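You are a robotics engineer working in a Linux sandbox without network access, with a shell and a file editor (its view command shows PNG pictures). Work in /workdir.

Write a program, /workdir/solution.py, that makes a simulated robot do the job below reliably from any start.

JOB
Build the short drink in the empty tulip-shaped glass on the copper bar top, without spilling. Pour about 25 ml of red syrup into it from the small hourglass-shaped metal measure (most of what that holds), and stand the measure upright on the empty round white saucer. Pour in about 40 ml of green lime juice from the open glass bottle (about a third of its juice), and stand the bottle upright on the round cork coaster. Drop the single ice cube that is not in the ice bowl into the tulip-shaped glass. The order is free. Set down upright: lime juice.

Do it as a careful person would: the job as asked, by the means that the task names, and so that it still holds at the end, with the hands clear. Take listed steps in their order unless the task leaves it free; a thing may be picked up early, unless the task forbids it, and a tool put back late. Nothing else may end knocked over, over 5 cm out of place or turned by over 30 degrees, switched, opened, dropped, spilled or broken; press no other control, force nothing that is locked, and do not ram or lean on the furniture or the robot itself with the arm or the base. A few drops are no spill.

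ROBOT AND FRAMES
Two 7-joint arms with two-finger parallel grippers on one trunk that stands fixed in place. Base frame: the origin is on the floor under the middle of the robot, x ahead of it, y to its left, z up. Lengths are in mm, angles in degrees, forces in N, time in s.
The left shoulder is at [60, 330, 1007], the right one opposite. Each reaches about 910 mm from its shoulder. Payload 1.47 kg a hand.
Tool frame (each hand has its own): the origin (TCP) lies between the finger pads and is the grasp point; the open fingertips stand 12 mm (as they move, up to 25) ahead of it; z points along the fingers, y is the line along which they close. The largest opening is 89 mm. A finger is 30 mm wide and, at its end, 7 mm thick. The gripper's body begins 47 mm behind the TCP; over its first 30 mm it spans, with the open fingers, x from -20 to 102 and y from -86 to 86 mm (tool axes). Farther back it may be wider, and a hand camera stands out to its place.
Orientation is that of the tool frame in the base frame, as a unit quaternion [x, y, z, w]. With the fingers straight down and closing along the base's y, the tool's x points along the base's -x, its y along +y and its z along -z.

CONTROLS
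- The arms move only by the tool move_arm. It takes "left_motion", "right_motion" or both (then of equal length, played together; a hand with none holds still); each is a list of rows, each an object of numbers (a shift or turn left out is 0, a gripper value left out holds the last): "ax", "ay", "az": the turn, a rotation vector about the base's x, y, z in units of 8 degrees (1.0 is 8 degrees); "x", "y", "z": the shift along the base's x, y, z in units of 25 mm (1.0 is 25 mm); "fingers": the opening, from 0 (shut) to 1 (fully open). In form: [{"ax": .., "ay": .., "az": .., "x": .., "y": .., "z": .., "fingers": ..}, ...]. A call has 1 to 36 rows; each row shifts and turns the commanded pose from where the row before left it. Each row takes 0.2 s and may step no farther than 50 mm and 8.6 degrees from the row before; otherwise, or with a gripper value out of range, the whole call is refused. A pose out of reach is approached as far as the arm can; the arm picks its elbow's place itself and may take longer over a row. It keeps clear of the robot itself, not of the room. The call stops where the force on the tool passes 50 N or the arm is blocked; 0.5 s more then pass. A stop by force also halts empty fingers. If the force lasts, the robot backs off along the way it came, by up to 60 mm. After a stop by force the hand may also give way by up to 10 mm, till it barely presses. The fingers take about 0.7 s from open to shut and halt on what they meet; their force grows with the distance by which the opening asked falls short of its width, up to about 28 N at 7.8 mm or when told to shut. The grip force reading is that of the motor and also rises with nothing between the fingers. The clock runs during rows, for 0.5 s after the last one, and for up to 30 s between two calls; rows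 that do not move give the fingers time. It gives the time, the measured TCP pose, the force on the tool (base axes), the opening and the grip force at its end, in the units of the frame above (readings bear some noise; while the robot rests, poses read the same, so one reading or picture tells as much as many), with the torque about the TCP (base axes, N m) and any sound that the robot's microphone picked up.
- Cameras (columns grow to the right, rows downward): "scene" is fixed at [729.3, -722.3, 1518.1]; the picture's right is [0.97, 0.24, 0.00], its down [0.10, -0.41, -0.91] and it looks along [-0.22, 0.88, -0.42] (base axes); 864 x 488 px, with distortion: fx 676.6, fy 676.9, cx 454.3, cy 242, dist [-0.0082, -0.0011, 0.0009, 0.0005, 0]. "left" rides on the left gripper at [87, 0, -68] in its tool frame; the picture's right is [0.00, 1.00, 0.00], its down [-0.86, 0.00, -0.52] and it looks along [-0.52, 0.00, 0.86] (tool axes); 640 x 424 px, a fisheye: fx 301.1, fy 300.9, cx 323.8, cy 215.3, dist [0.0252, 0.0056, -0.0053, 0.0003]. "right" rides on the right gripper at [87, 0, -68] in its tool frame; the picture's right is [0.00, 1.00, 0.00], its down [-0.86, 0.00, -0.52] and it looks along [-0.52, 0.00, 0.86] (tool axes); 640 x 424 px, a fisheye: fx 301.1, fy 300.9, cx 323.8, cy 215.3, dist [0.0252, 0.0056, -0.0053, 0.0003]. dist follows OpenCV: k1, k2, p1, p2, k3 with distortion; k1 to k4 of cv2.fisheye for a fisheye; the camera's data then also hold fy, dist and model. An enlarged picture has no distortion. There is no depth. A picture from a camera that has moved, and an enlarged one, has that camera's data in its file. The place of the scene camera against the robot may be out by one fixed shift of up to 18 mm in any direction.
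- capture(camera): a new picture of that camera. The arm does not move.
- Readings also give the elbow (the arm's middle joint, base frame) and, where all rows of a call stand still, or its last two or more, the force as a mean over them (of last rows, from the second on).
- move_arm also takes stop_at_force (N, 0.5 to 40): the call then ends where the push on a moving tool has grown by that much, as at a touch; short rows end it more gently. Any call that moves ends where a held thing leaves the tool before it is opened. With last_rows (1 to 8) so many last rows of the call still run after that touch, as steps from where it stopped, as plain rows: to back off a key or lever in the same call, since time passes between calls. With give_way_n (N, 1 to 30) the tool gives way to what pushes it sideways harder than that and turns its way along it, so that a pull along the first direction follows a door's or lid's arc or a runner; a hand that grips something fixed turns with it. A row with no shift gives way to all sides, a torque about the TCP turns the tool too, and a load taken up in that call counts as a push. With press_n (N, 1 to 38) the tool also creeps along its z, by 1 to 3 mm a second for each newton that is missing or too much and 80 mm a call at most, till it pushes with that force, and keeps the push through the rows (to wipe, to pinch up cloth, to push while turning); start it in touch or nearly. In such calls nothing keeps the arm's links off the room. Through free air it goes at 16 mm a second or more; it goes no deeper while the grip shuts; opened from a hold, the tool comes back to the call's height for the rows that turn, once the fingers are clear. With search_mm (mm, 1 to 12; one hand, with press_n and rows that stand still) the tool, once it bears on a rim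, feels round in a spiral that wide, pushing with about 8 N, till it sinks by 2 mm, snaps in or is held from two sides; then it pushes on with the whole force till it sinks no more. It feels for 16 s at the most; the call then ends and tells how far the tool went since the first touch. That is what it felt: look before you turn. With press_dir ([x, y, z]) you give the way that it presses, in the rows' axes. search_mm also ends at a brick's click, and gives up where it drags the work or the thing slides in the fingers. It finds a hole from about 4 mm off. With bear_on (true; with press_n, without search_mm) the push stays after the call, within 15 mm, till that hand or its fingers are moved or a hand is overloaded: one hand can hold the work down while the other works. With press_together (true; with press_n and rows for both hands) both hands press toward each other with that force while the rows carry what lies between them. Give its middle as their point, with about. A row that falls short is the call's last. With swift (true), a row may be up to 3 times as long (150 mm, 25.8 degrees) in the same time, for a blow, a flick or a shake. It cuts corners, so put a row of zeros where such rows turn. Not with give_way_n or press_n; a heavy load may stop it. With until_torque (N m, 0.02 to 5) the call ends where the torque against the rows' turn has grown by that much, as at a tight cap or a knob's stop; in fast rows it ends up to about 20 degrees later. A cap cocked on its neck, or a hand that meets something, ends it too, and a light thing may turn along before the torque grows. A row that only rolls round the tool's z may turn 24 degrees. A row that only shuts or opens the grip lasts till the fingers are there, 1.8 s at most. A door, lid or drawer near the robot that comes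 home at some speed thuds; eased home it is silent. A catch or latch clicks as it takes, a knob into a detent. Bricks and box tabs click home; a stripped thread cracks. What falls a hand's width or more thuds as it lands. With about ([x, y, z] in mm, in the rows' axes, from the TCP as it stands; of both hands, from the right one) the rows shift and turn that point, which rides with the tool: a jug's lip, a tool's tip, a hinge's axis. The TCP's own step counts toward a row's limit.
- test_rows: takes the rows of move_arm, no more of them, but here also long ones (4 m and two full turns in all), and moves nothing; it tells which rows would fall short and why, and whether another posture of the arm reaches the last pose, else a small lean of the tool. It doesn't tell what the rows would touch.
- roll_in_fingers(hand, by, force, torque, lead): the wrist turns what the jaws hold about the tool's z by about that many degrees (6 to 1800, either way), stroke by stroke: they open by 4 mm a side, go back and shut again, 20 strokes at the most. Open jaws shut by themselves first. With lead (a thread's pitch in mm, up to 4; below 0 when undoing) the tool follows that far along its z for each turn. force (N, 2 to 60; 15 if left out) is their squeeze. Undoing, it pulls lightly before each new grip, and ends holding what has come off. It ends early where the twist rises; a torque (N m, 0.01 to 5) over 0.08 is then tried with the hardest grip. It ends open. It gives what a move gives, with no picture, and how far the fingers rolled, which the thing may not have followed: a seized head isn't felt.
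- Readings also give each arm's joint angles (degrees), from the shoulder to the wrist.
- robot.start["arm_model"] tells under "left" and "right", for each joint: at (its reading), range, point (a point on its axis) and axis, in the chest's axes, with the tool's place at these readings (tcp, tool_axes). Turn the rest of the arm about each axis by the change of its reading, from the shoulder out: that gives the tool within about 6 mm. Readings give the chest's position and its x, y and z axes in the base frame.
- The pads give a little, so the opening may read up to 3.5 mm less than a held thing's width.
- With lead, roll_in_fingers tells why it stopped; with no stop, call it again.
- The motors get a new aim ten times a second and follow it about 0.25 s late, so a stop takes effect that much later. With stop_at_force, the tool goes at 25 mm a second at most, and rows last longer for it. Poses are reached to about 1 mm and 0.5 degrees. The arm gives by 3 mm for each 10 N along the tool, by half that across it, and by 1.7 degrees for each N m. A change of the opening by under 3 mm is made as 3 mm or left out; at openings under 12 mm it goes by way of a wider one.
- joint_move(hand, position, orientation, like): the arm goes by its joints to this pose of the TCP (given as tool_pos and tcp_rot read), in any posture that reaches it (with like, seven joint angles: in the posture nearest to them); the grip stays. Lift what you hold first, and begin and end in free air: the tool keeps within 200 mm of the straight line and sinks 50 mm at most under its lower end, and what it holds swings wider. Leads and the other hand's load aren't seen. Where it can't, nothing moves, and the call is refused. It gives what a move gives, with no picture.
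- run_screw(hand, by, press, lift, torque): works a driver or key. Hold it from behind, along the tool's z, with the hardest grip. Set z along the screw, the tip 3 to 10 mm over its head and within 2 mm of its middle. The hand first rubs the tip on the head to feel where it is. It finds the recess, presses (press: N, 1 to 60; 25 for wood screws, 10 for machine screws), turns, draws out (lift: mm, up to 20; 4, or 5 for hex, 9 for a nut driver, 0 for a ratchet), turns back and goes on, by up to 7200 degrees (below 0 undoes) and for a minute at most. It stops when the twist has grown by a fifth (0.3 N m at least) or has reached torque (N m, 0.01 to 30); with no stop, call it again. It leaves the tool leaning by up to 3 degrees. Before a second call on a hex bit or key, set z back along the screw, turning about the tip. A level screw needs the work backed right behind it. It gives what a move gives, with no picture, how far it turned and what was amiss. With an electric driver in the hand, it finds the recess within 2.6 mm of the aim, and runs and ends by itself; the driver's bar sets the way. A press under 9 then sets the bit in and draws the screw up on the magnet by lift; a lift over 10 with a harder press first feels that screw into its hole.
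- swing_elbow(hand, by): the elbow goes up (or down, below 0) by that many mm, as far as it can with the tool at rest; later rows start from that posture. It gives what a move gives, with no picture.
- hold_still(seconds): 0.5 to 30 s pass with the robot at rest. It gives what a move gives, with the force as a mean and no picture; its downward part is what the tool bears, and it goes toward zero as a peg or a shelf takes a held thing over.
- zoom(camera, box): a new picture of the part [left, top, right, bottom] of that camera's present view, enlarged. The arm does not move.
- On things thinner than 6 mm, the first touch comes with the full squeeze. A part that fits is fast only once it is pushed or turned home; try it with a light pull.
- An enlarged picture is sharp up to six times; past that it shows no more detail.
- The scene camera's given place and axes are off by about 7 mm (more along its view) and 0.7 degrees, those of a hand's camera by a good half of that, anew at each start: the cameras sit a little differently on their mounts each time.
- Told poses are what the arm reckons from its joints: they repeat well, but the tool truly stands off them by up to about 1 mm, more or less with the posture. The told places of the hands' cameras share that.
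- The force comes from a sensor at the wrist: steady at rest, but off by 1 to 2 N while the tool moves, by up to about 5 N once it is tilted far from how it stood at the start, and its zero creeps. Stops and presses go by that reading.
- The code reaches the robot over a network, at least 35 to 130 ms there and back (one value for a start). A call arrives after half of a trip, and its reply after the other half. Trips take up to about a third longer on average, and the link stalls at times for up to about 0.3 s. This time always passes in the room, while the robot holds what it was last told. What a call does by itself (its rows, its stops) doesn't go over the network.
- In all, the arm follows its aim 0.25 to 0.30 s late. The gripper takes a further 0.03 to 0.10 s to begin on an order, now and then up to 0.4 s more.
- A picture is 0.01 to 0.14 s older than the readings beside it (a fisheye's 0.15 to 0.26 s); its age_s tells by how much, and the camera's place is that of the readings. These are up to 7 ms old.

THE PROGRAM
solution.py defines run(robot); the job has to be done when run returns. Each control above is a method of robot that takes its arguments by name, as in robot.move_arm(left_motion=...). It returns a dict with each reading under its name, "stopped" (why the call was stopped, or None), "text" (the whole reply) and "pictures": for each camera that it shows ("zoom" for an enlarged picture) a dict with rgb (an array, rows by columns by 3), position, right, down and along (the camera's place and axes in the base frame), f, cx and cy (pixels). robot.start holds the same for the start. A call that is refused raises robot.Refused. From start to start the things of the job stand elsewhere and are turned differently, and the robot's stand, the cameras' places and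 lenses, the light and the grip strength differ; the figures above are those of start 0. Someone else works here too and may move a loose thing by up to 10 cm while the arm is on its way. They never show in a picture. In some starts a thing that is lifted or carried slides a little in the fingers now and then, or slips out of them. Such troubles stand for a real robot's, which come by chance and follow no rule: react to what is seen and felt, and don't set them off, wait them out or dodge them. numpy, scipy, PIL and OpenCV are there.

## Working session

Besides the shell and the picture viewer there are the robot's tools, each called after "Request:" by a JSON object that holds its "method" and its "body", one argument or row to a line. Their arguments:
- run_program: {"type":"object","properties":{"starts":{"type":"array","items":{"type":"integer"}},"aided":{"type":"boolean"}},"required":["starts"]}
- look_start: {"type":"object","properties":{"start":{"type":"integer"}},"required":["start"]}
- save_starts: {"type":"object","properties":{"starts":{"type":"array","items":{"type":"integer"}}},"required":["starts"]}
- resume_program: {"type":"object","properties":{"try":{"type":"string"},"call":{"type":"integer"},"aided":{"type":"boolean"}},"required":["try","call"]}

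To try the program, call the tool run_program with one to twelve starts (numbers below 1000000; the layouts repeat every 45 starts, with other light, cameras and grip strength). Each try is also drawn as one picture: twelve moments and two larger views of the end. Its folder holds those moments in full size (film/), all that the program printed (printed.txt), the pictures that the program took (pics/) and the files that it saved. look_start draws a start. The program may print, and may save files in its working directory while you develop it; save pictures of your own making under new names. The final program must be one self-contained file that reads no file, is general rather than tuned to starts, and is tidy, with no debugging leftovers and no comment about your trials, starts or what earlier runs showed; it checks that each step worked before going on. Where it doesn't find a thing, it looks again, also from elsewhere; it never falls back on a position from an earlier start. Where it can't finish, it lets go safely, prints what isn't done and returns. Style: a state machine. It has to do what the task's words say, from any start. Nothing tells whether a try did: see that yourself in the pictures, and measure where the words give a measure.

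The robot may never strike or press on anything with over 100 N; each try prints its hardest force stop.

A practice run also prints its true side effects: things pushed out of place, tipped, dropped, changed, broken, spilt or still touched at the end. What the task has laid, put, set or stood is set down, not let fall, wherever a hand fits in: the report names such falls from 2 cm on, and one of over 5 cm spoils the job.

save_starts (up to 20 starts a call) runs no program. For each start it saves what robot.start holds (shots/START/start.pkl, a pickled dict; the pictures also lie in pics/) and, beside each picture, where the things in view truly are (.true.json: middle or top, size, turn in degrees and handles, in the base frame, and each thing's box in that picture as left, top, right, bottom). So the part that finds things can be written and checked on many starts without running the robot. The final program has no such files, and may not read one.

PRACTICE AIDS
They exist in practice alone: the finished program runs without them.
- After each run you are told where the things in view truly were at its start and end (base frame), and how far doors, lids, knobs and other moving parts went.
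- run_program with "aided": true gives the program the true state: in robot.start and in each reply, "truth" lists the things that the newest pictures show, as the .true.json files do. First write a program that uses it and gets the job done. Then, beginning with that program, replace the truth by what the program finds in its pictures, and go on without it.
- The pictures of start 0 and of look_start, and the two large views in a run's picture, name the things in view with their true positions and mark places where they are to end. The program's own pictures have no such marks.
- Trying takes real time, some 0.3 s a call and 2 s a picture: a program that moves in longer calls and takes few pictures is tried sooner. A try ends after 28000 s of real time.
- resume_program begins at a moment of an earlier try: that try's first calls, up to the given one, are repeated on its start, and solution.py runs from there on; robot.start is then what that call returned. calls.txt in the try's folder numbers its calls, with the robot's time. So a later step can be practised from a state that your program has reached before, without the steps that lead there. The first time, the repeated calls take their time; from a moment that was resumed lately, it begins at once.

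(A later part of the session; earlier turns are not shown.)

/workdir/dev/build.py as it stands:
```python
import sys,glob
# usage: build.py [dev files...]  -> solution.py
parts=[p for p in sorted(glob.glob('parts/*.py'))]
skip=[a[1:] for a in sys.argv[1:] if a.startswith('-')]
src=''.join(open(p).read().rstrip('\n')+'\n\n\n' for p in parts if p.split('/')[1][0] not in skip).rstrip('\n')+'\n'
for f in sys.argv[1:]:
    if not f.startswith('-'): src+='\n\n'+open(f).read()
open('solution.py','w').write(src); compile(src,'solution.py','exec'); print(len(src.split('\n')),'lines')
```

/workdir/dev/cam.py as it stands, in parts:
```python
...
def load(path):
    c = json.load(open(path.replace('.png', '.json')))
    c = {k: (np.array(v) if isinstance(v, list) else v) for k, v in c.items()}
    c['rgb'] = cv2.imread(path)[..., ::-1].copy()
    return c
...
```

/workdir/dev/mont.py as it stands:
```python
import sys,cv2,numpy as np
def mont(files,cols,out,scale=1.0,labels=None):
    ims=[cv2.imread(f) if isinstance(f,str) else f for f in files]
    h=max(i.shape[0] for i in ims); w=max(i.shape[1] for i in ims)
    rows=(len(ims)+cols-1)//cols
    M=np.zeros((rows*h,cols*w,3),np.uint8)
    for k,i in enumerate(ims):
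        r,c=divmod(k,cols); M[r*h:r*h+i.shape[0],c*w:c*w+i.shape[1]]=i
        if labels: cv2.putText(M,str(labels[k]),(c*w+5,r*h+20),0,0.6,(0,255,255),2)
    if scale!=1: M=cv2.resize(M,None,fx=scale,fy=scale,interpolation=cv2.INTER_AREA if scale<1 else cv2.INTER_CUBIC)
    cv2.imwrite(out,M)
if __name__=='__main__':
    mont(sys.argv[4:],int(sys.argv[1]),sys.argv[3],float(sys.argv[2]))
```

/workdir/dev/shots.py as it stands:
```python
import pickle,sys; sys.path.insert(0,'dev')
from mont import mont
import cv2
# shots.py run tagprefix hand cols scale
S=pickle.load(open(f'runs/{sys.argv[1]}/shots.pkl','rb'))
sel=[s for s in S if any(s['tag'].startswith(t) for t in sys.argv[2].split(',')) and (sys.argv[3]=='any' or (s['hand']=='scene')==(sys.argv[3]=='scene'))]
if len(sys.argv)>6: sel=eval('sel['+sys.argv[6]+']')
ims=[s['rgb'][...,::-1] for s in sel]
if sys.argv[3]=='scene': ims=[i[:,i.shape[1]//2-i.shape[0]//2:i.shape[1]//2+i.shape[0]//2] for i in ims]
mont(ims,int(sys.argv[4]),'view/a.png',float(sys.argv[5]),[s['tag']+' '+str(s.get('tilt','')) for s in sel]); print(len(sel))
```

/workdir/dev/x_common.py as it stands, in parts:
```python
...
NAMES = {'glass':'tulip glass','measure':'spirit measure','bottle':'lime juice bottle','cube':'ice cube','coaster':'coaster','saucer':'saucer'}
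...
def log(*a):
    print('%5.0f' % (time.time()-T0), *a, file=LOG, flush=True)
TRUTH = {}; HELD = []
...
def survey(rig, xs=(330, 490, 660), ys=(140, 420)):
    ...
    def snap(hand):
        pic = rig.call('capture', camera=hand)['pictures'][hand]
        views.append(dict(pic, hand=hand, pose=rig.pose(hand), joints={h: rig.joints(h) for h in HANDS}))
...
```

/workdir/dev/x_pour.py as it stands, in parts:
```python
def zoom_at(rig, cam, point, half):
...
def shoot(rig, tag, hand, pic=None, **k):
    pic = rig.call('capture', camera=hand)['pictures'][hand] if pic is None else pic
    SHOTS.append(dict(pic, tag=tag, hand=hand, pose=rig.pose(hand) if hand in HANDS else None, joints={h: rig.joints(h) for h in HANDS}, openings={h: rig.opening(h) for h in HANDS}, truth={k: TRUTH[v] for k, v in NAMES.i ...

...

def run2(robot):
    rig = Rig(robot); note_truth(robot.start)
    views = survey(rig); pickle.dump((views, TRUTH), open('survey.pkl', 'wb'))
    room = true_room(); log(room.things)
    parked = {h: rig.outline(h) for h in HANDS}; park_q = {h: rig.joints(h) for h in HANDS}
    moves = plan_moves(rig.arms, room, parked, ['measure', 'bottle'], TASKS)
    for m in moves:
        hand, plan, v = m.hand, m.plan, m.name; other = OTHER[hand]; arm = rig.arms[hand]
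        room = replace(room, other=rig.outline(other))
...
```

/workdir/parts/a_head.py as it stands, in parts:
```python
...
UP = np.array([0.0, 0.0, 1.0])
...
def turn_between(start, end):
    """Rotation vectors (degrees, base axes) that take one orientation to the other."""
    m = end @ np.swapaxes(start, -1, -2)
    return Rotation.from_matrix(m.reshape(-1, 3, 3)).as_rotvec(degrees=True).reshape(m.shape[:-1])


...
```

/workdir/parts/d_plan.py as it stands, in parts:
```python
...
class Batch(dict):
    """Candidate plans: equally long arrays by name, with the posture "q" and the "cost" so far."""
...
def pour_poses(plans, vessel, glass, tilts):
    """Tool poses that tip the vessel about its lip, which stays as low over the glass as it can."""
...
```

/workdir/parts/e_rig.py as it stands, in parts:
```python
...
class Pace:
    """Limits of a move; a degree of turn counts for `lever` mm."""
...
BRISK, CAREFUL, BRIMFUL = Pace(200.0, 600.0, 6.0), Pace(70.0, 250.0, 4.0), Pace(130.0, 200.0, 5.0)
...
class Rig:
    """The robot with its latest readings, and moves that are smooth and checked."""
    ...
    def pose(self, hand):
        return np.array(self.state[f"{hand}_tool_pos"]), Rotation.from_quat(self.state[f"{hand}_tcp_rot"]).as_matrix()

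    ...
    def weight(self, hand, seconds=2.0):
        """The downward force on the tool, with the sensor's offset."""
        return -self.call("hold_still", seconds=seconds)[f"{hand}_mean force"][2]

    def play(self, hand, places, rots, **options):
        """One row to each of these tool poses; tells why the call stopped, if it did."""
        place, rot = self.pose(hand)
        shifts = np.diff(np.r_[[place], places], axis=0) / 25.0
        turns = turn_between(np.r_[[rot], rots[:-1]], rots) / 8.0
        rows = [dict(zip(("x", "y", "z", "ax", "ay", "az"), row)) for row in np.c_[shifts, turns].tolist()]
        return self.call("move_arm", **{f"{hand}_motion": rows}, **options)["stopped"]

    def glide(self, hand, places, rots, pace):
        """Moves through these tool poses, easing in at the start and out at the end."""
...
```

View /workdir/view/a.png

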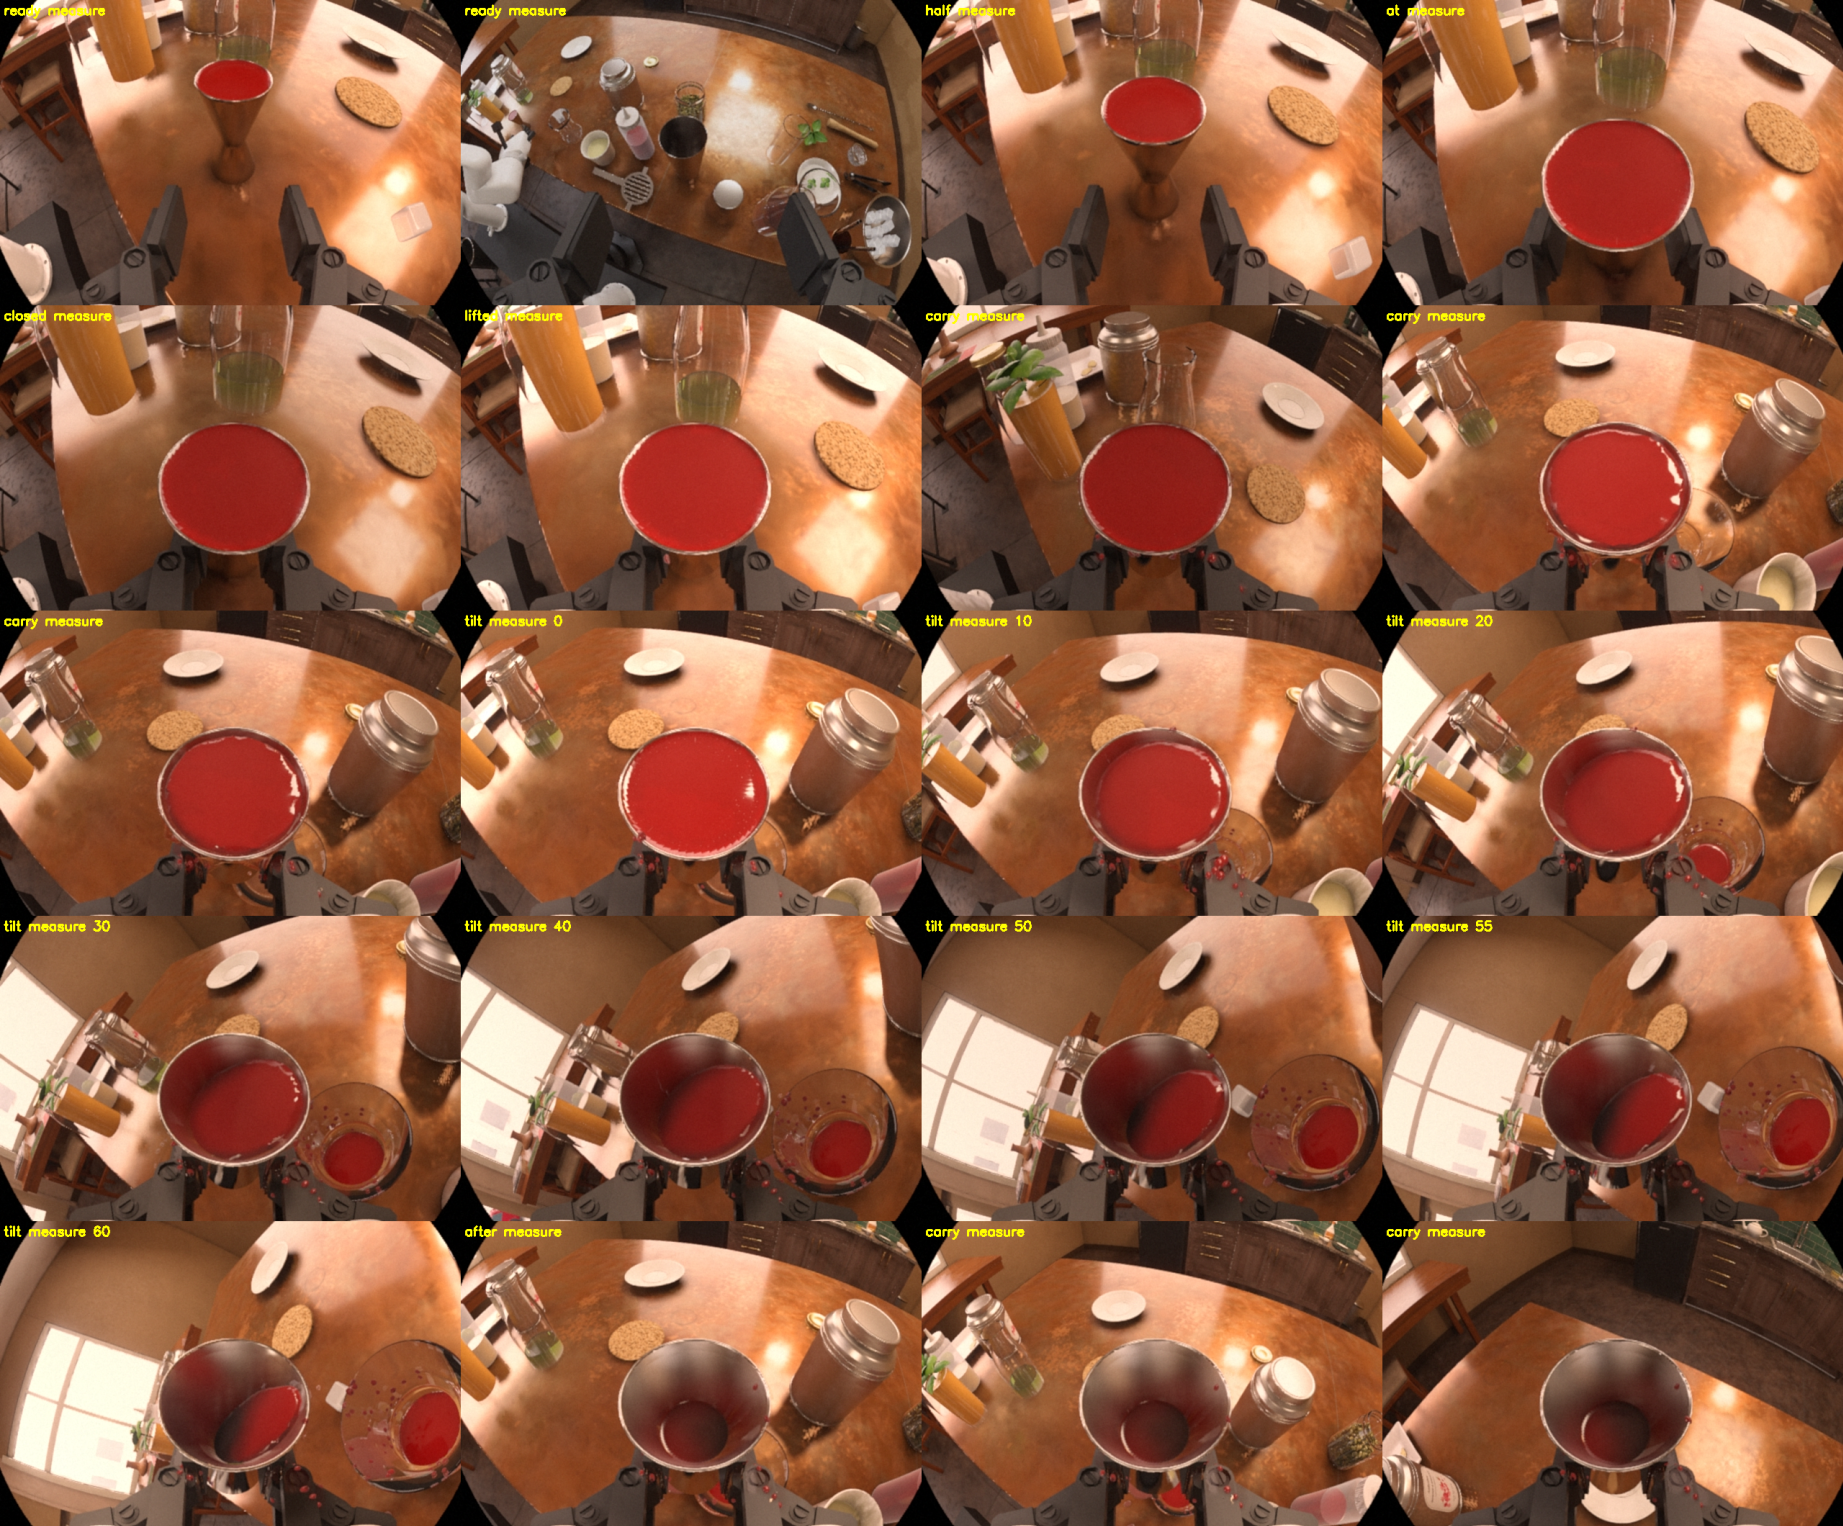

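```bash
cd /workdir; python3 - <<'EOF'
import pickle,sys; sys.path.insert(0,'dev')
from mont import mont
import cv2
S=pickle.load(open('runs/011_start1/shots.pkl','rb'))
S=[s for s in S if s['hand']=='left']
ims=[cv2.resize(s['rgb'][150:424,180:470,::-1],None,fx=2,fy=2,interpolation=cv2.INTER_CUBIC) for s in S[2:9]]
ims=[cv2.resize(S[0]['rgb'][60:160,270:380,::-1],None,fx=5,fy=5,interpolation=cv2.INTER_CUBIC)]+ims
mont(ims,4,'view/a.png',0.8,[s['tag'] for s in S[:1]+S[2:9]])
EOF
sed -n '55,80p' runs/011_start1/calls.txt | tr '\n' ';'
```

```text
55 93.9 s move_arm;56 94.0 s capture;57 95.7 s move_arm;58 95.8 s capture;59 98.5 s hold_still;60 101.1 s move_arm;61 101.2 s capture;62 102.9 s move_arm;63 105.6 s hold_still;64 105.7 s capture;65 109.4 s move_arm;66 109.5 s capture;67 113.2 s move_arm;68 113.3 s capture;69 115.0 s move_arm;70 115.1 s capture;71 115.2 s capture;72 115.4 s zoom;73 116.5 s move_arm;74 116.6 s zoom;75 118.2 s hold_still;76 120.1 s hold_still;77 121.7 s hold_still;78 121.8 s capture;79 123.9 s move_arm;80 124.0 s zoom;
```

View /workdir/view/a.png

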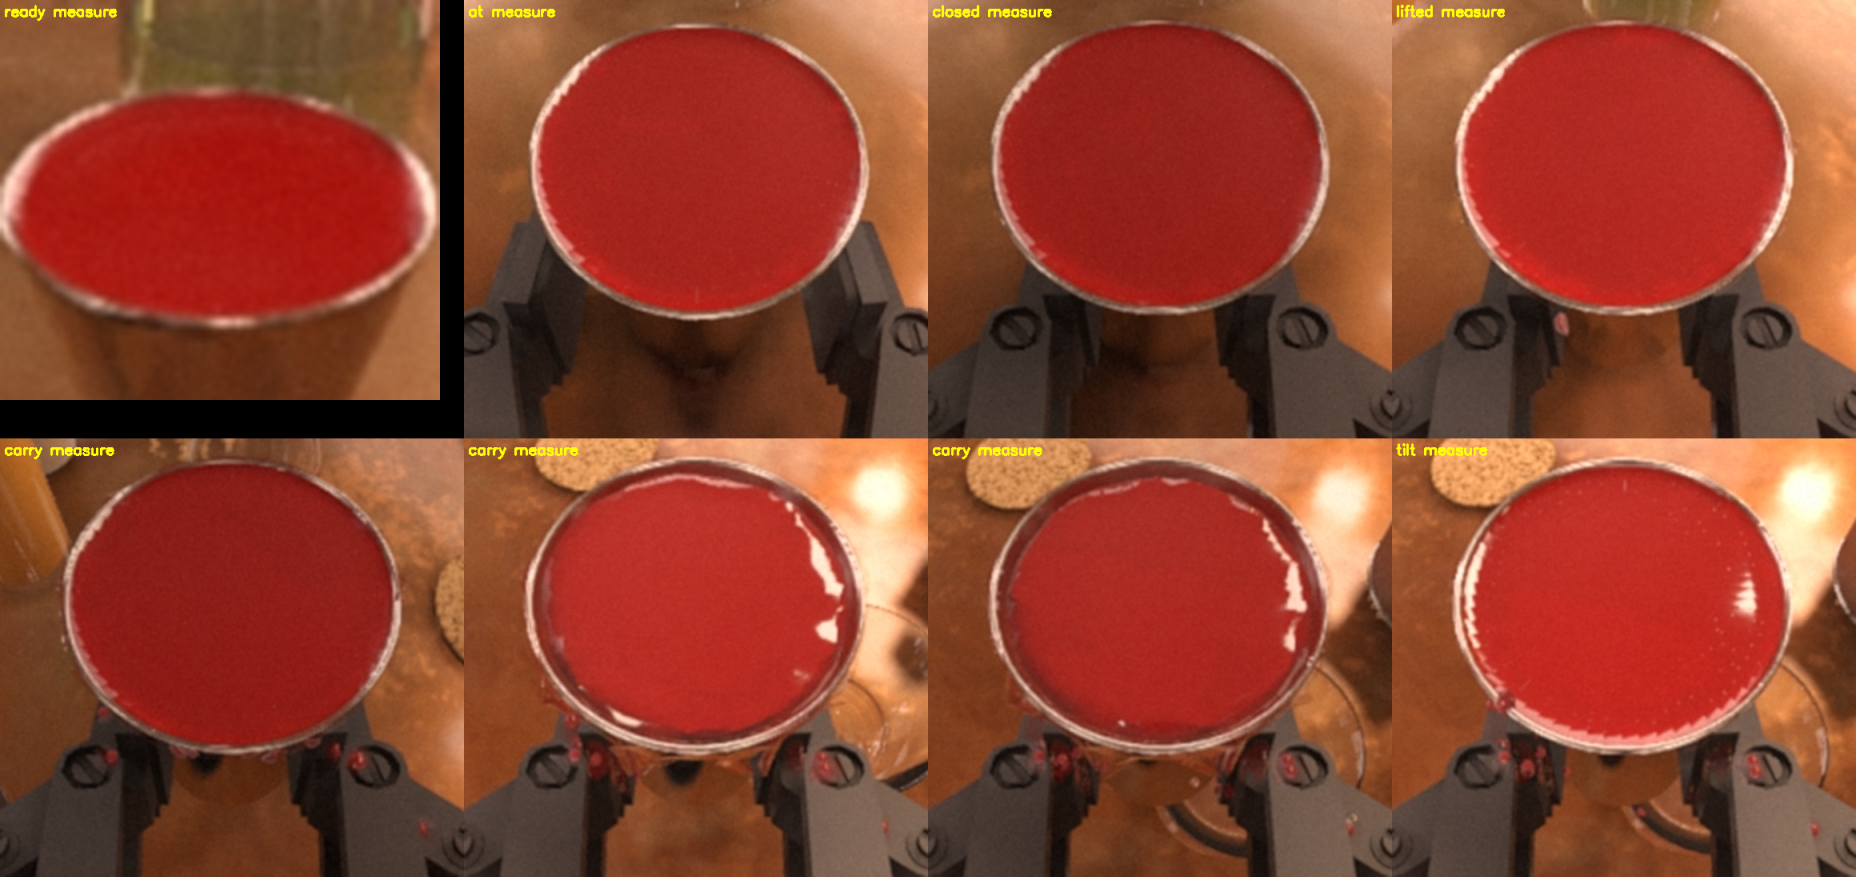

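```bash
cd /workdir; python3 - <<'EOF'
import pickle
d=pickle.load(open('shots/1/start.pkl','rb'))
pics={k:{a:(b.tolist() if hasattr(b,'tolist') else b) for a,b in v.items() if a!='rgb'} for k,v in d['pictures'].items()}
shapes={k:v['rgb'].shape for k,v in d['pictures'].items()}
open('dev/x_resume1.py','w').write(f'''
def fill_start(robot):
    if 'arm_model' not in robot.start:
        robot.start['arm_model'] = {d['arm_model']!r}
        pics = {pics!r}
        robot.start['pictures'] = {{k: dict({{a: np.array(b) if isinstance(b, list) else b for a, b in v.items()}}, rgb=np.zeros({shapes!r}[k], np.uint8)) for k, v in pics.items()}}
''')
s=open('dev/x_pour.py').read()
open('dev/x_shoot.py','w').write(s[:s.index('def run2')].replace("truth={k: TRUTH[v] for k, v in NAMES.items()}","truth={k: TRUTH.get(v) for k, v in NAMES.items()}"))
open('dev/x_pour.py','w').write(s[s.index('def run2'):])
EOF
cat > dev/x_e1.py <<'EOF'
def run2(robot):
    fill_start(robot); rig = Rig(robot); hand = 'left'
    def look(tag):
        shoot(rig, tag, hand); log(tag, rig.state['clock'], rig.pose(hand)[0], turn_between(R0, rig.pose(hand)[1]).round(2).tolist())
    p0, R0 = rig.pose(hand); look('start')
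    rig.weight(hand, 3); look('wait')
    slow = Pace(25., 20., 5.)
    rig.glide(hand, [p0+25*UP], [R0], slow); look('lift25')
    rig.glide(hand, [p0+130*UP], [R0], slow); look('lift130')
    p1 = p0+130*UP
    for v, a in ((25., 20.), (45., 40.), (70., 80.), (130., 200.)):
        rig.glide(hand, [p1+[40, -130, 0]], [R0], Pace(v, a, 5.)); look('out %d' % v)
        rig.glide(hand, [p1], [R0], Pace(v, a, 5.)); look('back %d' % v)
EOF
python3 dev/build.py dev/x_common.py dev/x_resume1.py dev/x_shoot.py dev/x_e1.py
```

```text
1013 lines
```

Request:
{"method": "resume_program", "body": {
  "try": "011_start1",
  "call": 60,
  "aided": true
}}

```text
start 1: the program ran to its end; ended at 163 s after 25 calls; force stops 0; side effects: jigger is still touched; picture: runs/012_start1/film.png
truly, at the start (base frame, mm): spirit measure middle [456.0, 192.0, 984.0], turned -145.0 degrees; tulip glass middle [492.0, -54.0, 995.0], turned 11.0 degrees; saucer middle [869.0, 243.0, 950.0], turned 94.0 degrees; lime juice bottle middle [563.0, 307.0, 1025.0], turned 102.0 degrees; coaster middle [659.0, 160.0, 943.0], turned 73.0 degrees; ice cube middle [532.0, 47.0, 952.0], turned 57.0 degrees; nozzle cap middle [525.0, -288.0, 1113.0], turned 90.0 degrees; tin lid middle [666.0, -156.0, 1085.0], turned 118.0 degrees; juice cup middle [472.0, -182.0, 975.0], turned 90.0 degrees; mint sprig middle [438.0, 390.0, 1106.0], turned 64.0 degrees; hibiscus syrup bottle middle [525.0, -288.0, 1021.0], turned 90.0 degrees; tea tin middle [666.0, -156.0, 1015.0], turned 118.0 degrees; cocktail strainer middle [418.0, -271.0, 947.0], turned 90.0 degrees; bottle cap middle [406.0, 516.0, 1106.0], turned 100.0 degrees; long mocktail middle [438.0, 390.0, 1018.0],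 turned 90.0 degrees; nozzle cap middle [489.0, 486.0, 1113.0], turned 90.0 degrees
truly, at the end (base frame, mm): spirit measure middle [456.0, 192.0, 1114.0], turned -145.0 degrees; tulip glass middle [492.0, -54.0, 995.0], turned 11.0 degrees; saucer middle [869.0, 243.0, 950.0], turned 94.0 degrees; lime juice bottle middle [563.0, 307.0, 1025.0], turned 102.0 degrees; coaster middle [659.0, 160.0, 943.0], turned 73.0 degrees; ice cube middle [532.0, 47.0, 952.0], turned 57.0 degrees; mint sprig middle [438.0, 390.0, 1106.0], turned 64.0 degrees; long mocktail middle [438.0, 390.0, 1018.0], turned 90.0 degrees; nozzle cap middle [489.0, 486.0, 1113.0], turned 90.0 degrees; tea syrup bottle middle [489.0, 486.0, 1021.0], turned 90.0 degrees; bottle cap middle [406.0, 516.0, 1106.0], turned 100.0 degrees; tin lid middle [627.0, 485.0, 1085.0], turned 59.0 degrees; glass bottle middle [406.0, 516.0, 1025.0], turned 100.0 degrees; tea tin middle [627.0, 485.0, 1015.0], turned 59.0 degrees; shaker top middle [450.0, -535.0, 1004.0], turned 90.0 degrees; tea carafe middle [460.0, -660.0, 1065.0], turned 90.0 degrees
```

```bash
cd /workdir; cat runs/012_start1/log.txt; cat > dev/crop.py <<'EOF'
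import pickle,sys; sys.path.insert(0,'dev')
from mont import mont
import cv2
S=pickle.load(open(f'runs/{sys.argv[1]}/shots.pkl','rb'))
S=[s for s in S if s['hand']!='scene' and 'model' in s]
if len(sys.argv)>2: S=eval('S['+sys.argv[2]+']')
ims=[cv2.resize(s['rgb'][170:424,170:480,::-1],None,fx=1.5,fy=1.5,interpolation=cv2.INTER_CUBIC) for s in S]
mont(ims,4,'view/a.png',1,[s['tag'] for s in S])
EOF
python3 dev/crop.py 012_start1
```

```text
   57 start 101.1 [452.9 188.2 976.7] [0.0, 0.0, 0.0]
   61 wait 105.9 [452.9 188.2 976.7] [0.0, 0.0, 0.0]
   69    MOVED [3] spirit measure [456.0, 192.0, 984.0] [456.0, 193.0, 1009.0]
   71 lift25 109.5 [ 452.8  188.5 1002.2] [0.04, -0.09, -0.03]
   90    MOVED [5] spirit measure [456.0, 193.0, 1009.0] [456.0, 192.0, 1114.0]
   92 lift130 116.7 [ 453.3  188.1 1106.8] [0.0, 0.0, 0.0]
  105    MOVED [7] spirit measure [456.0, 192.0, 1114.0] [476.0, 128.0, 1114.0]
  120    MOVED [8] spirit measure [476.0, 128.0, 1114.0] [495.0, 62.0, 1114.0]
  121 out 25 127.4 [ 492.5   58.3 1107.2] [0.0, 0.0, 0.0]
  136    MOVED [10] spirit measure [495.0, 62.0, 1114.0] [476.0, 127.0, 1114.0]
  149    MOVED [11] spirit measure [476.0, 127.0, 1114.0] [456.0, 192.0, 1114.0]
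  151 back 25 138.1 [ 453.1  187.7 1107. ] [0.04, -0.09, -0.03]
  162    MOVED [13] spirit measure [456.0, 191.0, 1114.0] [495.0, 62.0, 1114.0]
  163 out 45 143.5 [ 491.7   57.8 1107.1] [0.0, 0.0, 0.0]
  175    MOVED [15] spirit measure [495.0, 62.0, 1114.0] [456.0, 192.0, 1114.0]
  177 back 45 148.9 [ 453.5  188.  1107. ] [0.0, 0.0, 0.0]
  186    MOVED [17] spirit measure [456.0, 192.0, 1114.0] [495.0, 63.0, 1115.0]
  187 out 70 152.9 [ 492.4   58.6 1107.4] [0.04, -0.09, -0.03]
  196    MOVED [19] spirit measure [495.0, 62.0, 1114.0] [457.0, 192.0, 1113.0]
  198 back 70 156.9 [ 453.7  188.3 1105.9] [0.04, -0.09, -0.03]
  205    MOVED [21] spirit measure [457.0, 192.0, 1113.0] [495.0, 62.0, 1114.0]
  207 out 130 159.9 [ 492.8   58.  1106.6] [0.1, -0.06, -0.11]
  213    MOVED [23] spirit measure [495.0, 62.0, 1114.0] [456.0, 192.0, 1115.0]
  214 back 130 163.0 [ 453.2  188.4 1107.5] [-0.25, 0.51, -0.01]
```

View /workdir/view/a.png

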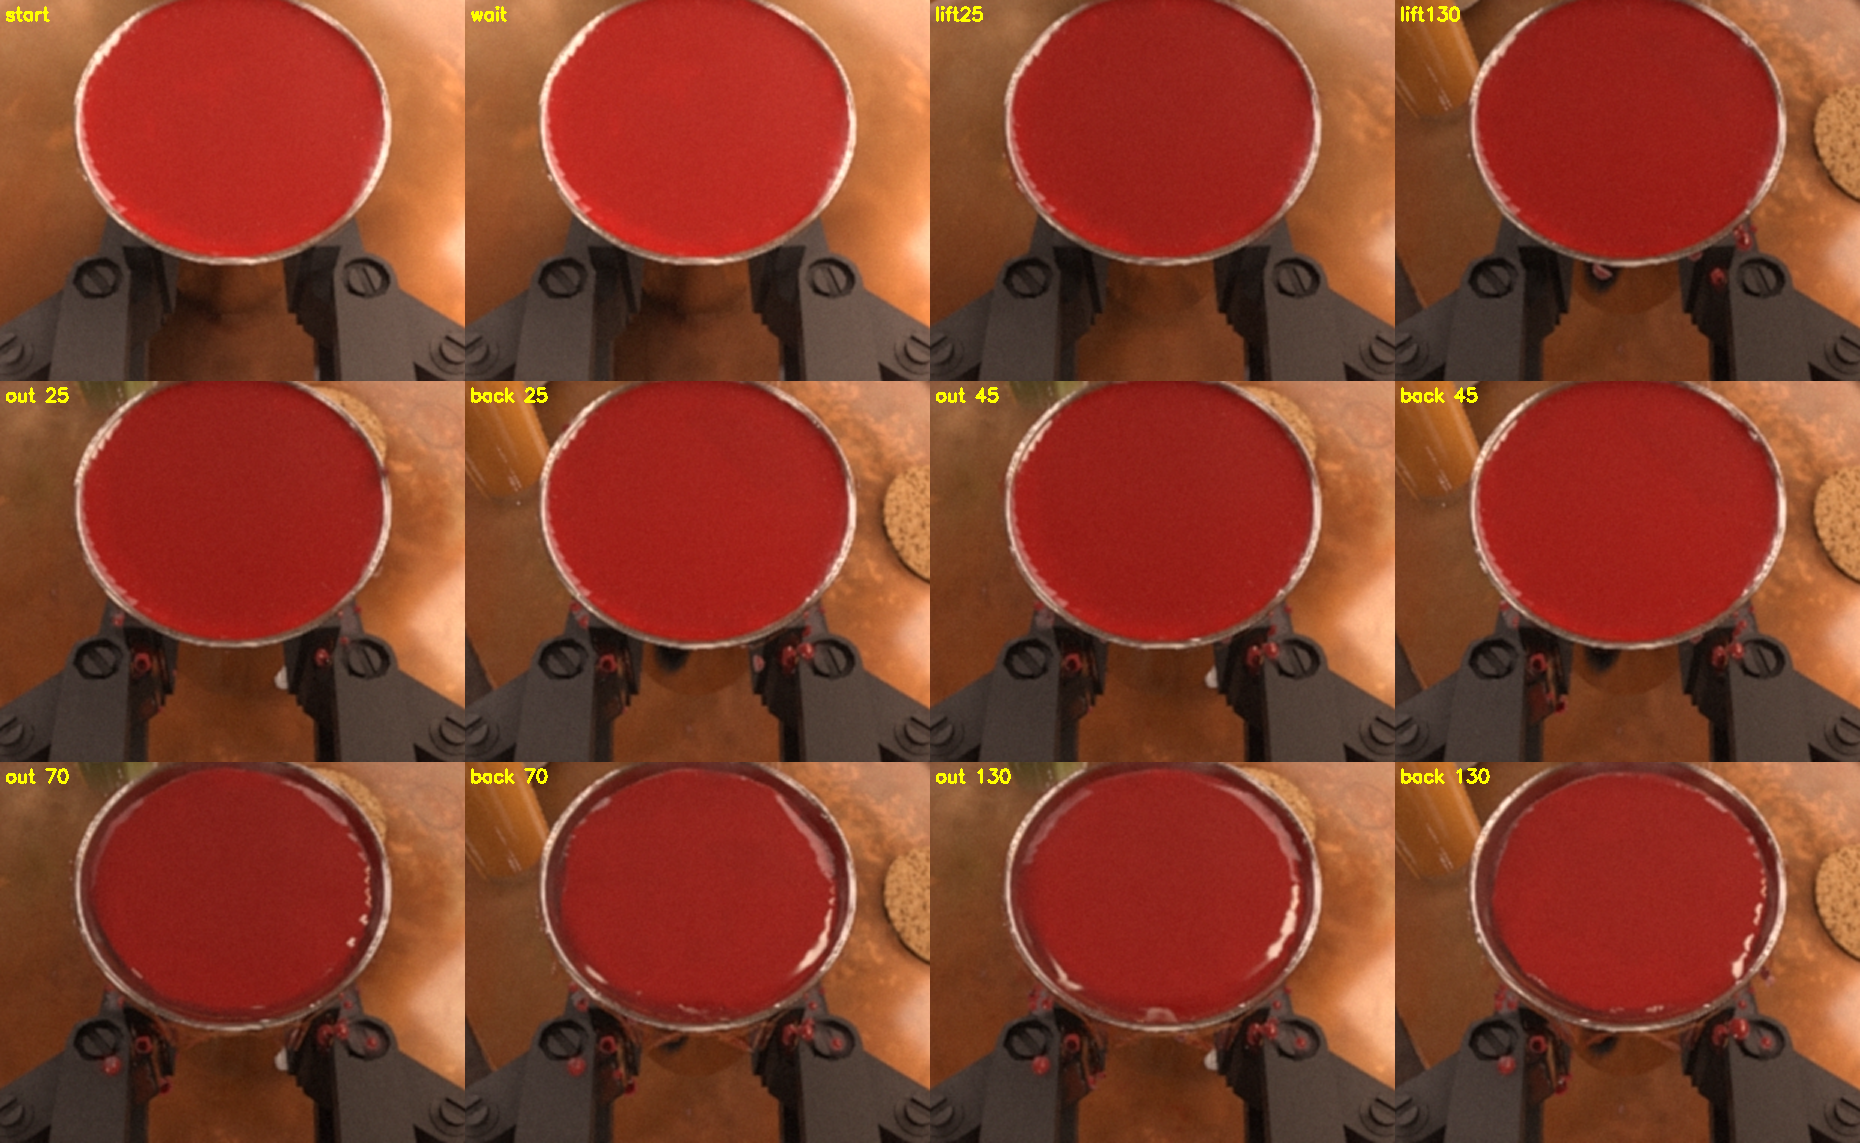

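```bash
cd /workdir; cat > dev/x_e2.py <<'EOF'
def run2(robot):
    fill_start(robot); rig = Rig(robot); hand = 'left'; v = 'measure'
    glass = np.array([492., -54., 940.])
    plan = Batch(cost=np.zeros(1), pitch=np.array([22.7]), foot=np.array([[-32.1, 0, 18.6]]), width=np.array([26.]), pour_yaw=np.array([11.4]), pour_side=np.array([SIDE]))
    def look(tag):
        shoot(rig, tag, 'scene', zoom_at(rig, 'scene', glass+95*UP, 125)); shoot(rig, tag, hand); log(tag, rig.state['clock'])
    places, rots = pour_poses(plan, v, glass, [0.]); rig.glide(hand, places[0], rots[0], Pace(70., 80., 5.)); look('0')
    t0 = 0
    for t in TILTS:
        places, rots = pour_poses(plan, v, glass, np.linspace(t0, t, 20)[1:]); t0 = t
        rig.glide(hand, places[0], rots[0], PACE); look('t%d' % t)
    rig.weight(hand, 3.); look('held')
    places, rots = pour_poses(plan, v, glass, np.linspace(t0, 0, 12)[1:]); rig.glide(hand, places[0], rots[0], BRIMFUL); rig.weight(hand, 2.); look('back')
SIDE, TILTS, PACE = 0., [30, 62], Pace(130., 300., 4.)
EOF
python3 dev/build.py dev/x_common.py dev/x_resume1.py dev/x_shoot.py dev/x_e2.py
```

```text
1014 lines
```

Request:
{"method": "resume_program", "body": {
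  "try": "011_start1",
  "call": 69
}}

```text
start 1: the program crashed; ended at 119 s after 1 calls; force stops 0; side effects: jigger is still touched; picture: runs/013_start1/film.png
truly, at the start (base frame, mm): spirit measure middle [456.0, 192.0, 984.0], turned -145.0 degrees; tulip glass middle [492.0, -54.0, 995.0], turned 11.0 degrees; saucer middle [869.0, 243.0, 950.0], turned 94.0 degrees; lime juice bottle middle [563.0, 307.0, 1025.0], turned 102.0 degrees; coaster middle [659.0, 160.0, 943.0], turned 73.0 degrees; ice cube middle [532.0, 47.0, 952.0], turned 57.0 degrees; nozzle cap middle [525.0, -288.0, 1113.0], turned 90.0 degrees; tin lid middle [666.0, -156.0, 1085.0], turned 118.0 degrees; juice cup middle [472.0, -182.0, 975.0], turned 90.0 degrees; mint sprig middle [438.0, 390.0, 1106.0], turned 64.0 degrees; hibiscus syrup bottle middle [525.0, -288.0, 1021.0], turned 90.0 degrees; tea tin middle [666.0, -156.0, 1015.0], turned 118.0 degrees; cocktail strainer middle [418.0, -271.0, 947.0], turned 90.0 degrees; bottle cap middle [406.0, 516.0, 1106.0], turned 100.0 degrees; long mocktail middle [438.0, 390.0, 1018.0], turned 90.0 degrees; nozzle cap middle [489.0, 486.0, 1113.0], turned 90.0 degrees
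truly, at the end (base frame, mm): spirit measure middle [460.0, -61.0, 1103.0], turned 174.0 degrees; tulip glass middle [492.0, -54.0, 995.0], turned 11.0 degrees; saucer middle [869.0, 243.0, 950.0], turned 94.0 degrees; lime juice bottle middle [563.0, 307.0, 1025.0], turned 102.0 degrees; coaster middle [659.0, 160.0, 943.0], turned 73.0 degrees; ice cube middle [532.0, 47.0, 952.0], turned 57.0 degrees; juice cup middle [472.0, -182.0, 975.0], turned 90.0 degrees; tin lid middle [666.0, -156.0, 1085.0], turned 118.0 degrees; nozzle cap middle [525.0, -288.0, 1113.0], turned 90.0 degrees; tea tin middle [666.0, -156.0, 1015.0], turned 118.0 degrees; hibiscus syrup bottle middle [525.0, -288.0, 1021.0], turned 90.0 degrees; cocktail strainer middle [418.0, -271.0, 947.0], turned 90.0 degrees; shaker tin middle [515.0, -420.0, 1027.0], turned 90.0 degrees; shaker top middle [450.0, -535.0, 1004.0], turned 90.0 degrees; tea carafe middle [460.0, -660.0, 1065.0], turned 90.0 degrees; cardamom jar middle [665.0, -375.0, 1000.0], turned 90.0 degrees
Traceback (most recent call last):
  File "solution.py", line 995, in run
    try: run2(robot)
         ~~~~^^^^^^^
  File "solution.py", line 1006, in run2
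    places, rots = pour_poses(plan, v, glass, [0.]); rig.glide(hand, places[0], rots[0], Pace(70., 80., 5.)); look('0')
                                                                                                              ~~~~^^^^^
  File "solution.py", line 1005, in look
    shoot(rig, tag, 'scene', zoom_at(rig, 'scene', glass+95*UP, 125)); shoot(rig, tag, hand); log(tag, rig.state['clock'])
                             ~~~~~~~^^^^^^^^^^^^^^^^^^^^^^^^^^^^^^^^
  File "solution.py", line 971, in zoom_at
    pic = rig.robot.start['pictures'][cam]
          ~~~~~~~~~~~~~~~~~~~~~~~~~~~^^^^^
KeyError: 'scene'
```

```bash
cd /workdir; sed -i "s/if 'arm_model' not in robot.start:/if True:/" dev/x_resume1.py; python3 dev/build.py dev/x_common.py dev/x_resume1.py dev/x_shoot.py dev/x_e2.py
```

```text
1014 lines
```

Request:
{"method": "resume_program", "body": {
  "try": "011_start1",
  "call": 69
}}

```text
start 1: the program ran to its end; ended at 138 s after 16 calls; force stops 0; side effects: spilled 8 ml or g; jigger is still touched; something was spilt; picture: runs/014_start1/film.png
truly, at the start (base frame, mm): spirit measure middle [456.0, 192.0, 984.0], turned -145.0 degrees; tulip glass middle [492.0, -54.0, 995.0], turned 11.0 degrees; saucer middle [869.0, 243.0, 950.0], turned 94.0 degrees; lime juice bottle middle [563.0, 307.0, 1025.0], turned 102.0 degrees; coaster middle [659.0, 160.0, 943.0], turned 73.0 degrees; ice cube middle [532.0, 47.0, 952.0], turned 57.0 degrees; nozzle cap middle [525.0, -288.0, 1113.0], turned 90.0 degrees; tin lid middle [666.0, -156.0, 1085.0], turned 118.0 degrees; juice cup middle [472.0, -182.0, 975.0], turned 90.0 degrees; mint sprig middle [438.0, 390.0, 1106.0], turned 64.0 degrees; hibiscus syrup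 bottle middle [525.0, -288.0, 1021.0], turned 90.0 degrees; tea tin middle [666.0, -156.0, 1015.0], turned 118.0 degrees; cocktail strainer middle [418.0, -271.0, 947.0], turned 90.0 degrees; bottle cap middle [406.0, 516.0, 1106.0], turned 100.0 degrees; long mocktail middle [438.0, 390.0, 1018.0], turned 90.0 degrees; nozzle cap middle [489.0, 486.0, 1113.0], turned 90.0 degrees
truly, at the end (base frame, mm): spirit measure middle [460.0, -60.0, 1104.0], turned 174.0 degrees; tulip glass middle [492.0, -54.0, 995.0], turned 11.0 degrees; saucer middle [869.0, 243.0, 950.0], turned 94.0 degrees; lime juice bottle middle [563.0, 307.0, 1025.0], turned 102.0 degrees; coaster middle [659.0, 160.0, 943.0], turned 73.0 degrees; ice cube middle [532.0, 47.0, 952.0], turned 57.0 degrees; juice cup middle [472.0, -182.0, 975.0], turned 90.0 degrees; tin lid middle [666.0, -156.0, 1085.0], turned 118.0 degrees; nozzle cap middle [525.0, -288.0, 1113.0], turned 90.0 degrees; tea tin middle [666.0, -156.0, 1015.0], turned 118.0 degrees; hibiscus syrup bottle middle [525.0, -288.0, 1021.0], turned 90.0 degrees; cocktail strainer middle [418.0, -271.0, 947.0], turned 90.0 degrees; shaker tin middle [515.0, -420.0, 1027.0], turned 90.0 degrees; shaker top middle [450.0, -535.0, 1004.0], turned 90.0 degrees; tea carafe middle [460.0, -660.0, 1065.0], turned 90.0 degrees; cardamom jar middle [665.0, -375.0, 1000.0], turned 90.0 degrees
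```

```bash
cd /workdir; R=$(ls runs | tail -1); cat runs/$R/log.txt; python3 dev/shots.py $R '' scene 5 0.75; cp view/a.png view/b.png; python3 dev/shots.py $R '' hand 5 0.57; python3 dev/mont.py 1 1 view/a.png view/b.png view/a.png
```

```text
   18 0 119.9
   33 t30 123.5
   50 t62 126.2
   64 held 130.1
   80 back 137.5
5
5
```

View /workdir/view/a.png

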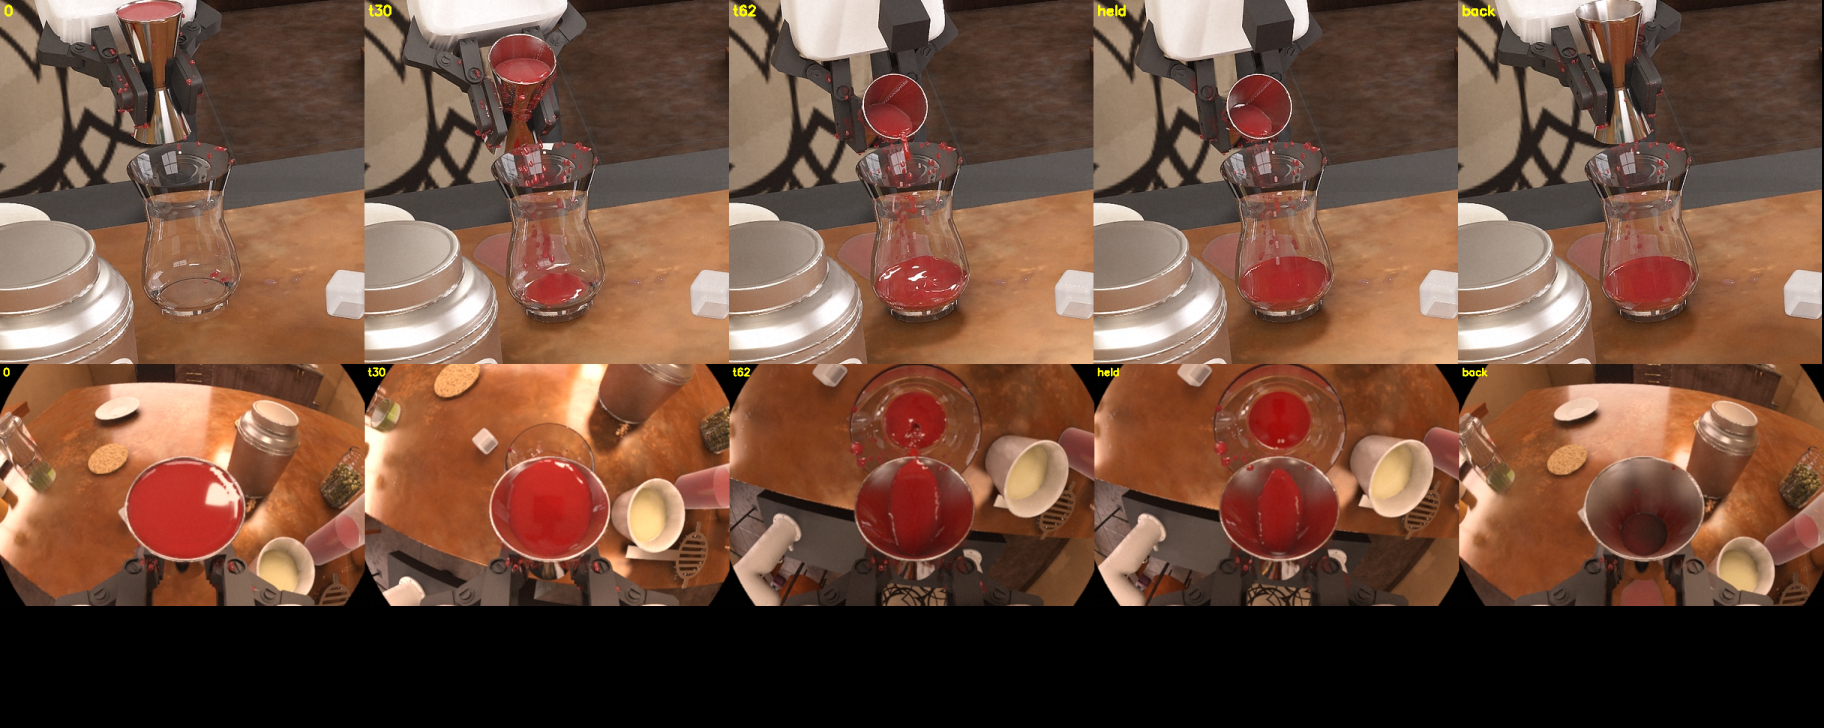

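```bash
cd /workdir; ls runs/014_start1/film; cat > dev/x_e2.py <<'EOF'
def run2(robot):
    global LIP_SHORT
    fill_start(robot); rig = Rig(robot); hand = 'left'; v = 'measure'
    glass = np.array([492., -54., 940.])
    plan = Batch(cost=np.zeros(1), pitch=np.array([22.7]), foot=np.array([[-32.1, 0, 18.6]]), width=np.array([26.]), pour_yaw=np.array([11.4]), pour_side=np.array([SIDE]))
    def look(tag):
        shoot(rig, tag, 'scene', zoom_at(rig, 'scene', glass+85*UP, 135)); shoot(rig, tag, hand); log(tag, rig.state['clock'])
    def poses(tilts):
        global LIP_SHORT
        out = []
        for t in tilts:
            LIP_SHORT = -np.interp(t, *LIP); p, r = pour_poses(plan, v, glass, [t]); out.append((p[0, 0], r[0, 0]))
        return np.array([o[0] for o in out]), np.array([o[1] for o in out])
    rig.glide(hand, *poses([0.]), Pace(70., 80., 5.))
    for tilts in TILTS:
        log(rig.play(hand, *poses(tilts), swift=SWIFT)); look('t%d' % tilts[-1])
    rig.weight(hand, 3.); look('held')
    rig.glide(hand, *poses(np.linspace(tilts[-1], 0, 12)[1:]), BRIMFUL); look('back')
SIDE, TILTS, SWIFT, LIP = 0., [[4, 12.5, 21, 29.5, 38, 46.5, 55, 62]], False, ([0, 25, 40, 62], [0, 8, 5, -6])
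EOF
python3 dev/build.py dev/x_common.py dev/x_resume1.py dev/x_shoot.py dev/x_e2.py
cat > dev/last.sh <<'EOF'
cd /workdir; R=$(ls runs | tail -1); cat runs/$R/log.txt; python3 dev/shots.py $R '' scene 5 0.8; cp view/a.png view/b.png; python3 dev/shots.py $R '' hand 5 0.6; python3 dev/mont.py 1 1 view/a.png view/b.png view/a.png
EOF
```

```text
00_113s.png
01_113s.png
02_120s.png
03_120s.png
04_120s.png
05_126s.png
06_126s.png
07_135s.png
08_135s.png
09_135s.png
10_138s.png
11_138s.png
1019 lines
```

Request:
{"method": "resume_program", "body": {
  "try": "011_start1",
  "call": 69
}}

```text
start 1: the program ran to its end; ended at 131 s after 10 calls; force stops 0; side effects: jigger is still touched; picture: runs/015_start1/film.png
truly, at the start (base frame, mm): spirit measure middle [456.0, 192.0, 984.0], turned -145.0 degrees; tulip glass middle [492.0, -54.0, 995.0], turned 11.0 degrees; saucer middle [869.0, 243.0, 950.0], turned 94.0 degrees; lime juice bottle middle [563.0, 307.0, 1025.0], turned 102.0 degrees; coaster middle [659.0, 160.0, 943.0], turned 73.0 degrees; ice cube middle [532.0, 47.0, 952.0], turned 57.0 degrees; nozzle cap middle [525.0, -288.0, 1113.0], turned 90.0 degrees; tin lid middle [666.0, -156.0, 1085.0], turned 118.0 degrees; juice cup middle [472.0, -182.0, 975.0], turned 90.0 degrees; mint sprig middle [438.0, 390.0, 1106.0], turned 64.0 degrees; hibiscus syrup bottle middle [525.0, -288.0, 1021.0], turned 90.0 degrees; tea tin middle [666.0, -156.0, 1015.0], turned 118.0 degrees; cocktail strainer middle [418.0, -271.0, 947.0], turned 90.0 degrees; bottle cap middle [406.0, 516.0, 1106.0], turned 100.0 degrees; long mocktail middle [438.0, 390.0, 1018.0], turned 90.0 degrees; nozzle cap middle [489.0, 486.0, 1113.0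], turned 90.0 degrees
truly, at the end (base frame, mm): spirit measure middle [471.0, -59.0, 1103.0], turned 174.0 degrees; tulip glass middle [492.0, -54.0, 995.0], turned 11.0 degrees; saucer middle [869.0, 243.0, 950.0], turned 94.0 degrees; lime juice bottle middle [563.0, 307.0, 1025.0], turned 102.0 degrees; coaster middle [659.0, 160.0, 943.0], turned 73.0 degrees; ice cube middle [532.0, 47.0, 952.0], turned 57.0 degrees; juice cup middle [472.0, -182.0, 975.0], turned 90.0 degrees; tin lid middle [666.0, -156.0, 1085.0], turned 118.0 degrees; nozzle cap middle [525.0, -288.0, 1113.0], turned 90.0 degrees; tea tin middle [666.0, -156.0, 1015.0], turned 118.0 degrees; hibiscus syrup bottle middle [525.0, -288.0, 1021.0], turned 90.0 degrees; cocktail strainer middle [418.0, -271.0, 947.0], turned 90.0 degrees; shaker tin middle [515.0, -420.0, 1027.0], turned 90.0 degrees; shaker top middle [450.0, -535.0, 1004.0], turned 90.0 degrees; tea carafe middle [460.0, -660.0, 1065.0], turned 90.0 degrees; cardamom jar middle [665.0, -375.0, 1000.0], turned 90.0 degrees
```

```bash
bash /workdir/dev/last.sh
```

```text
   22 None
   26 t62 121.6
   34 held 125.5
   44 back 130.3
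3
3
```

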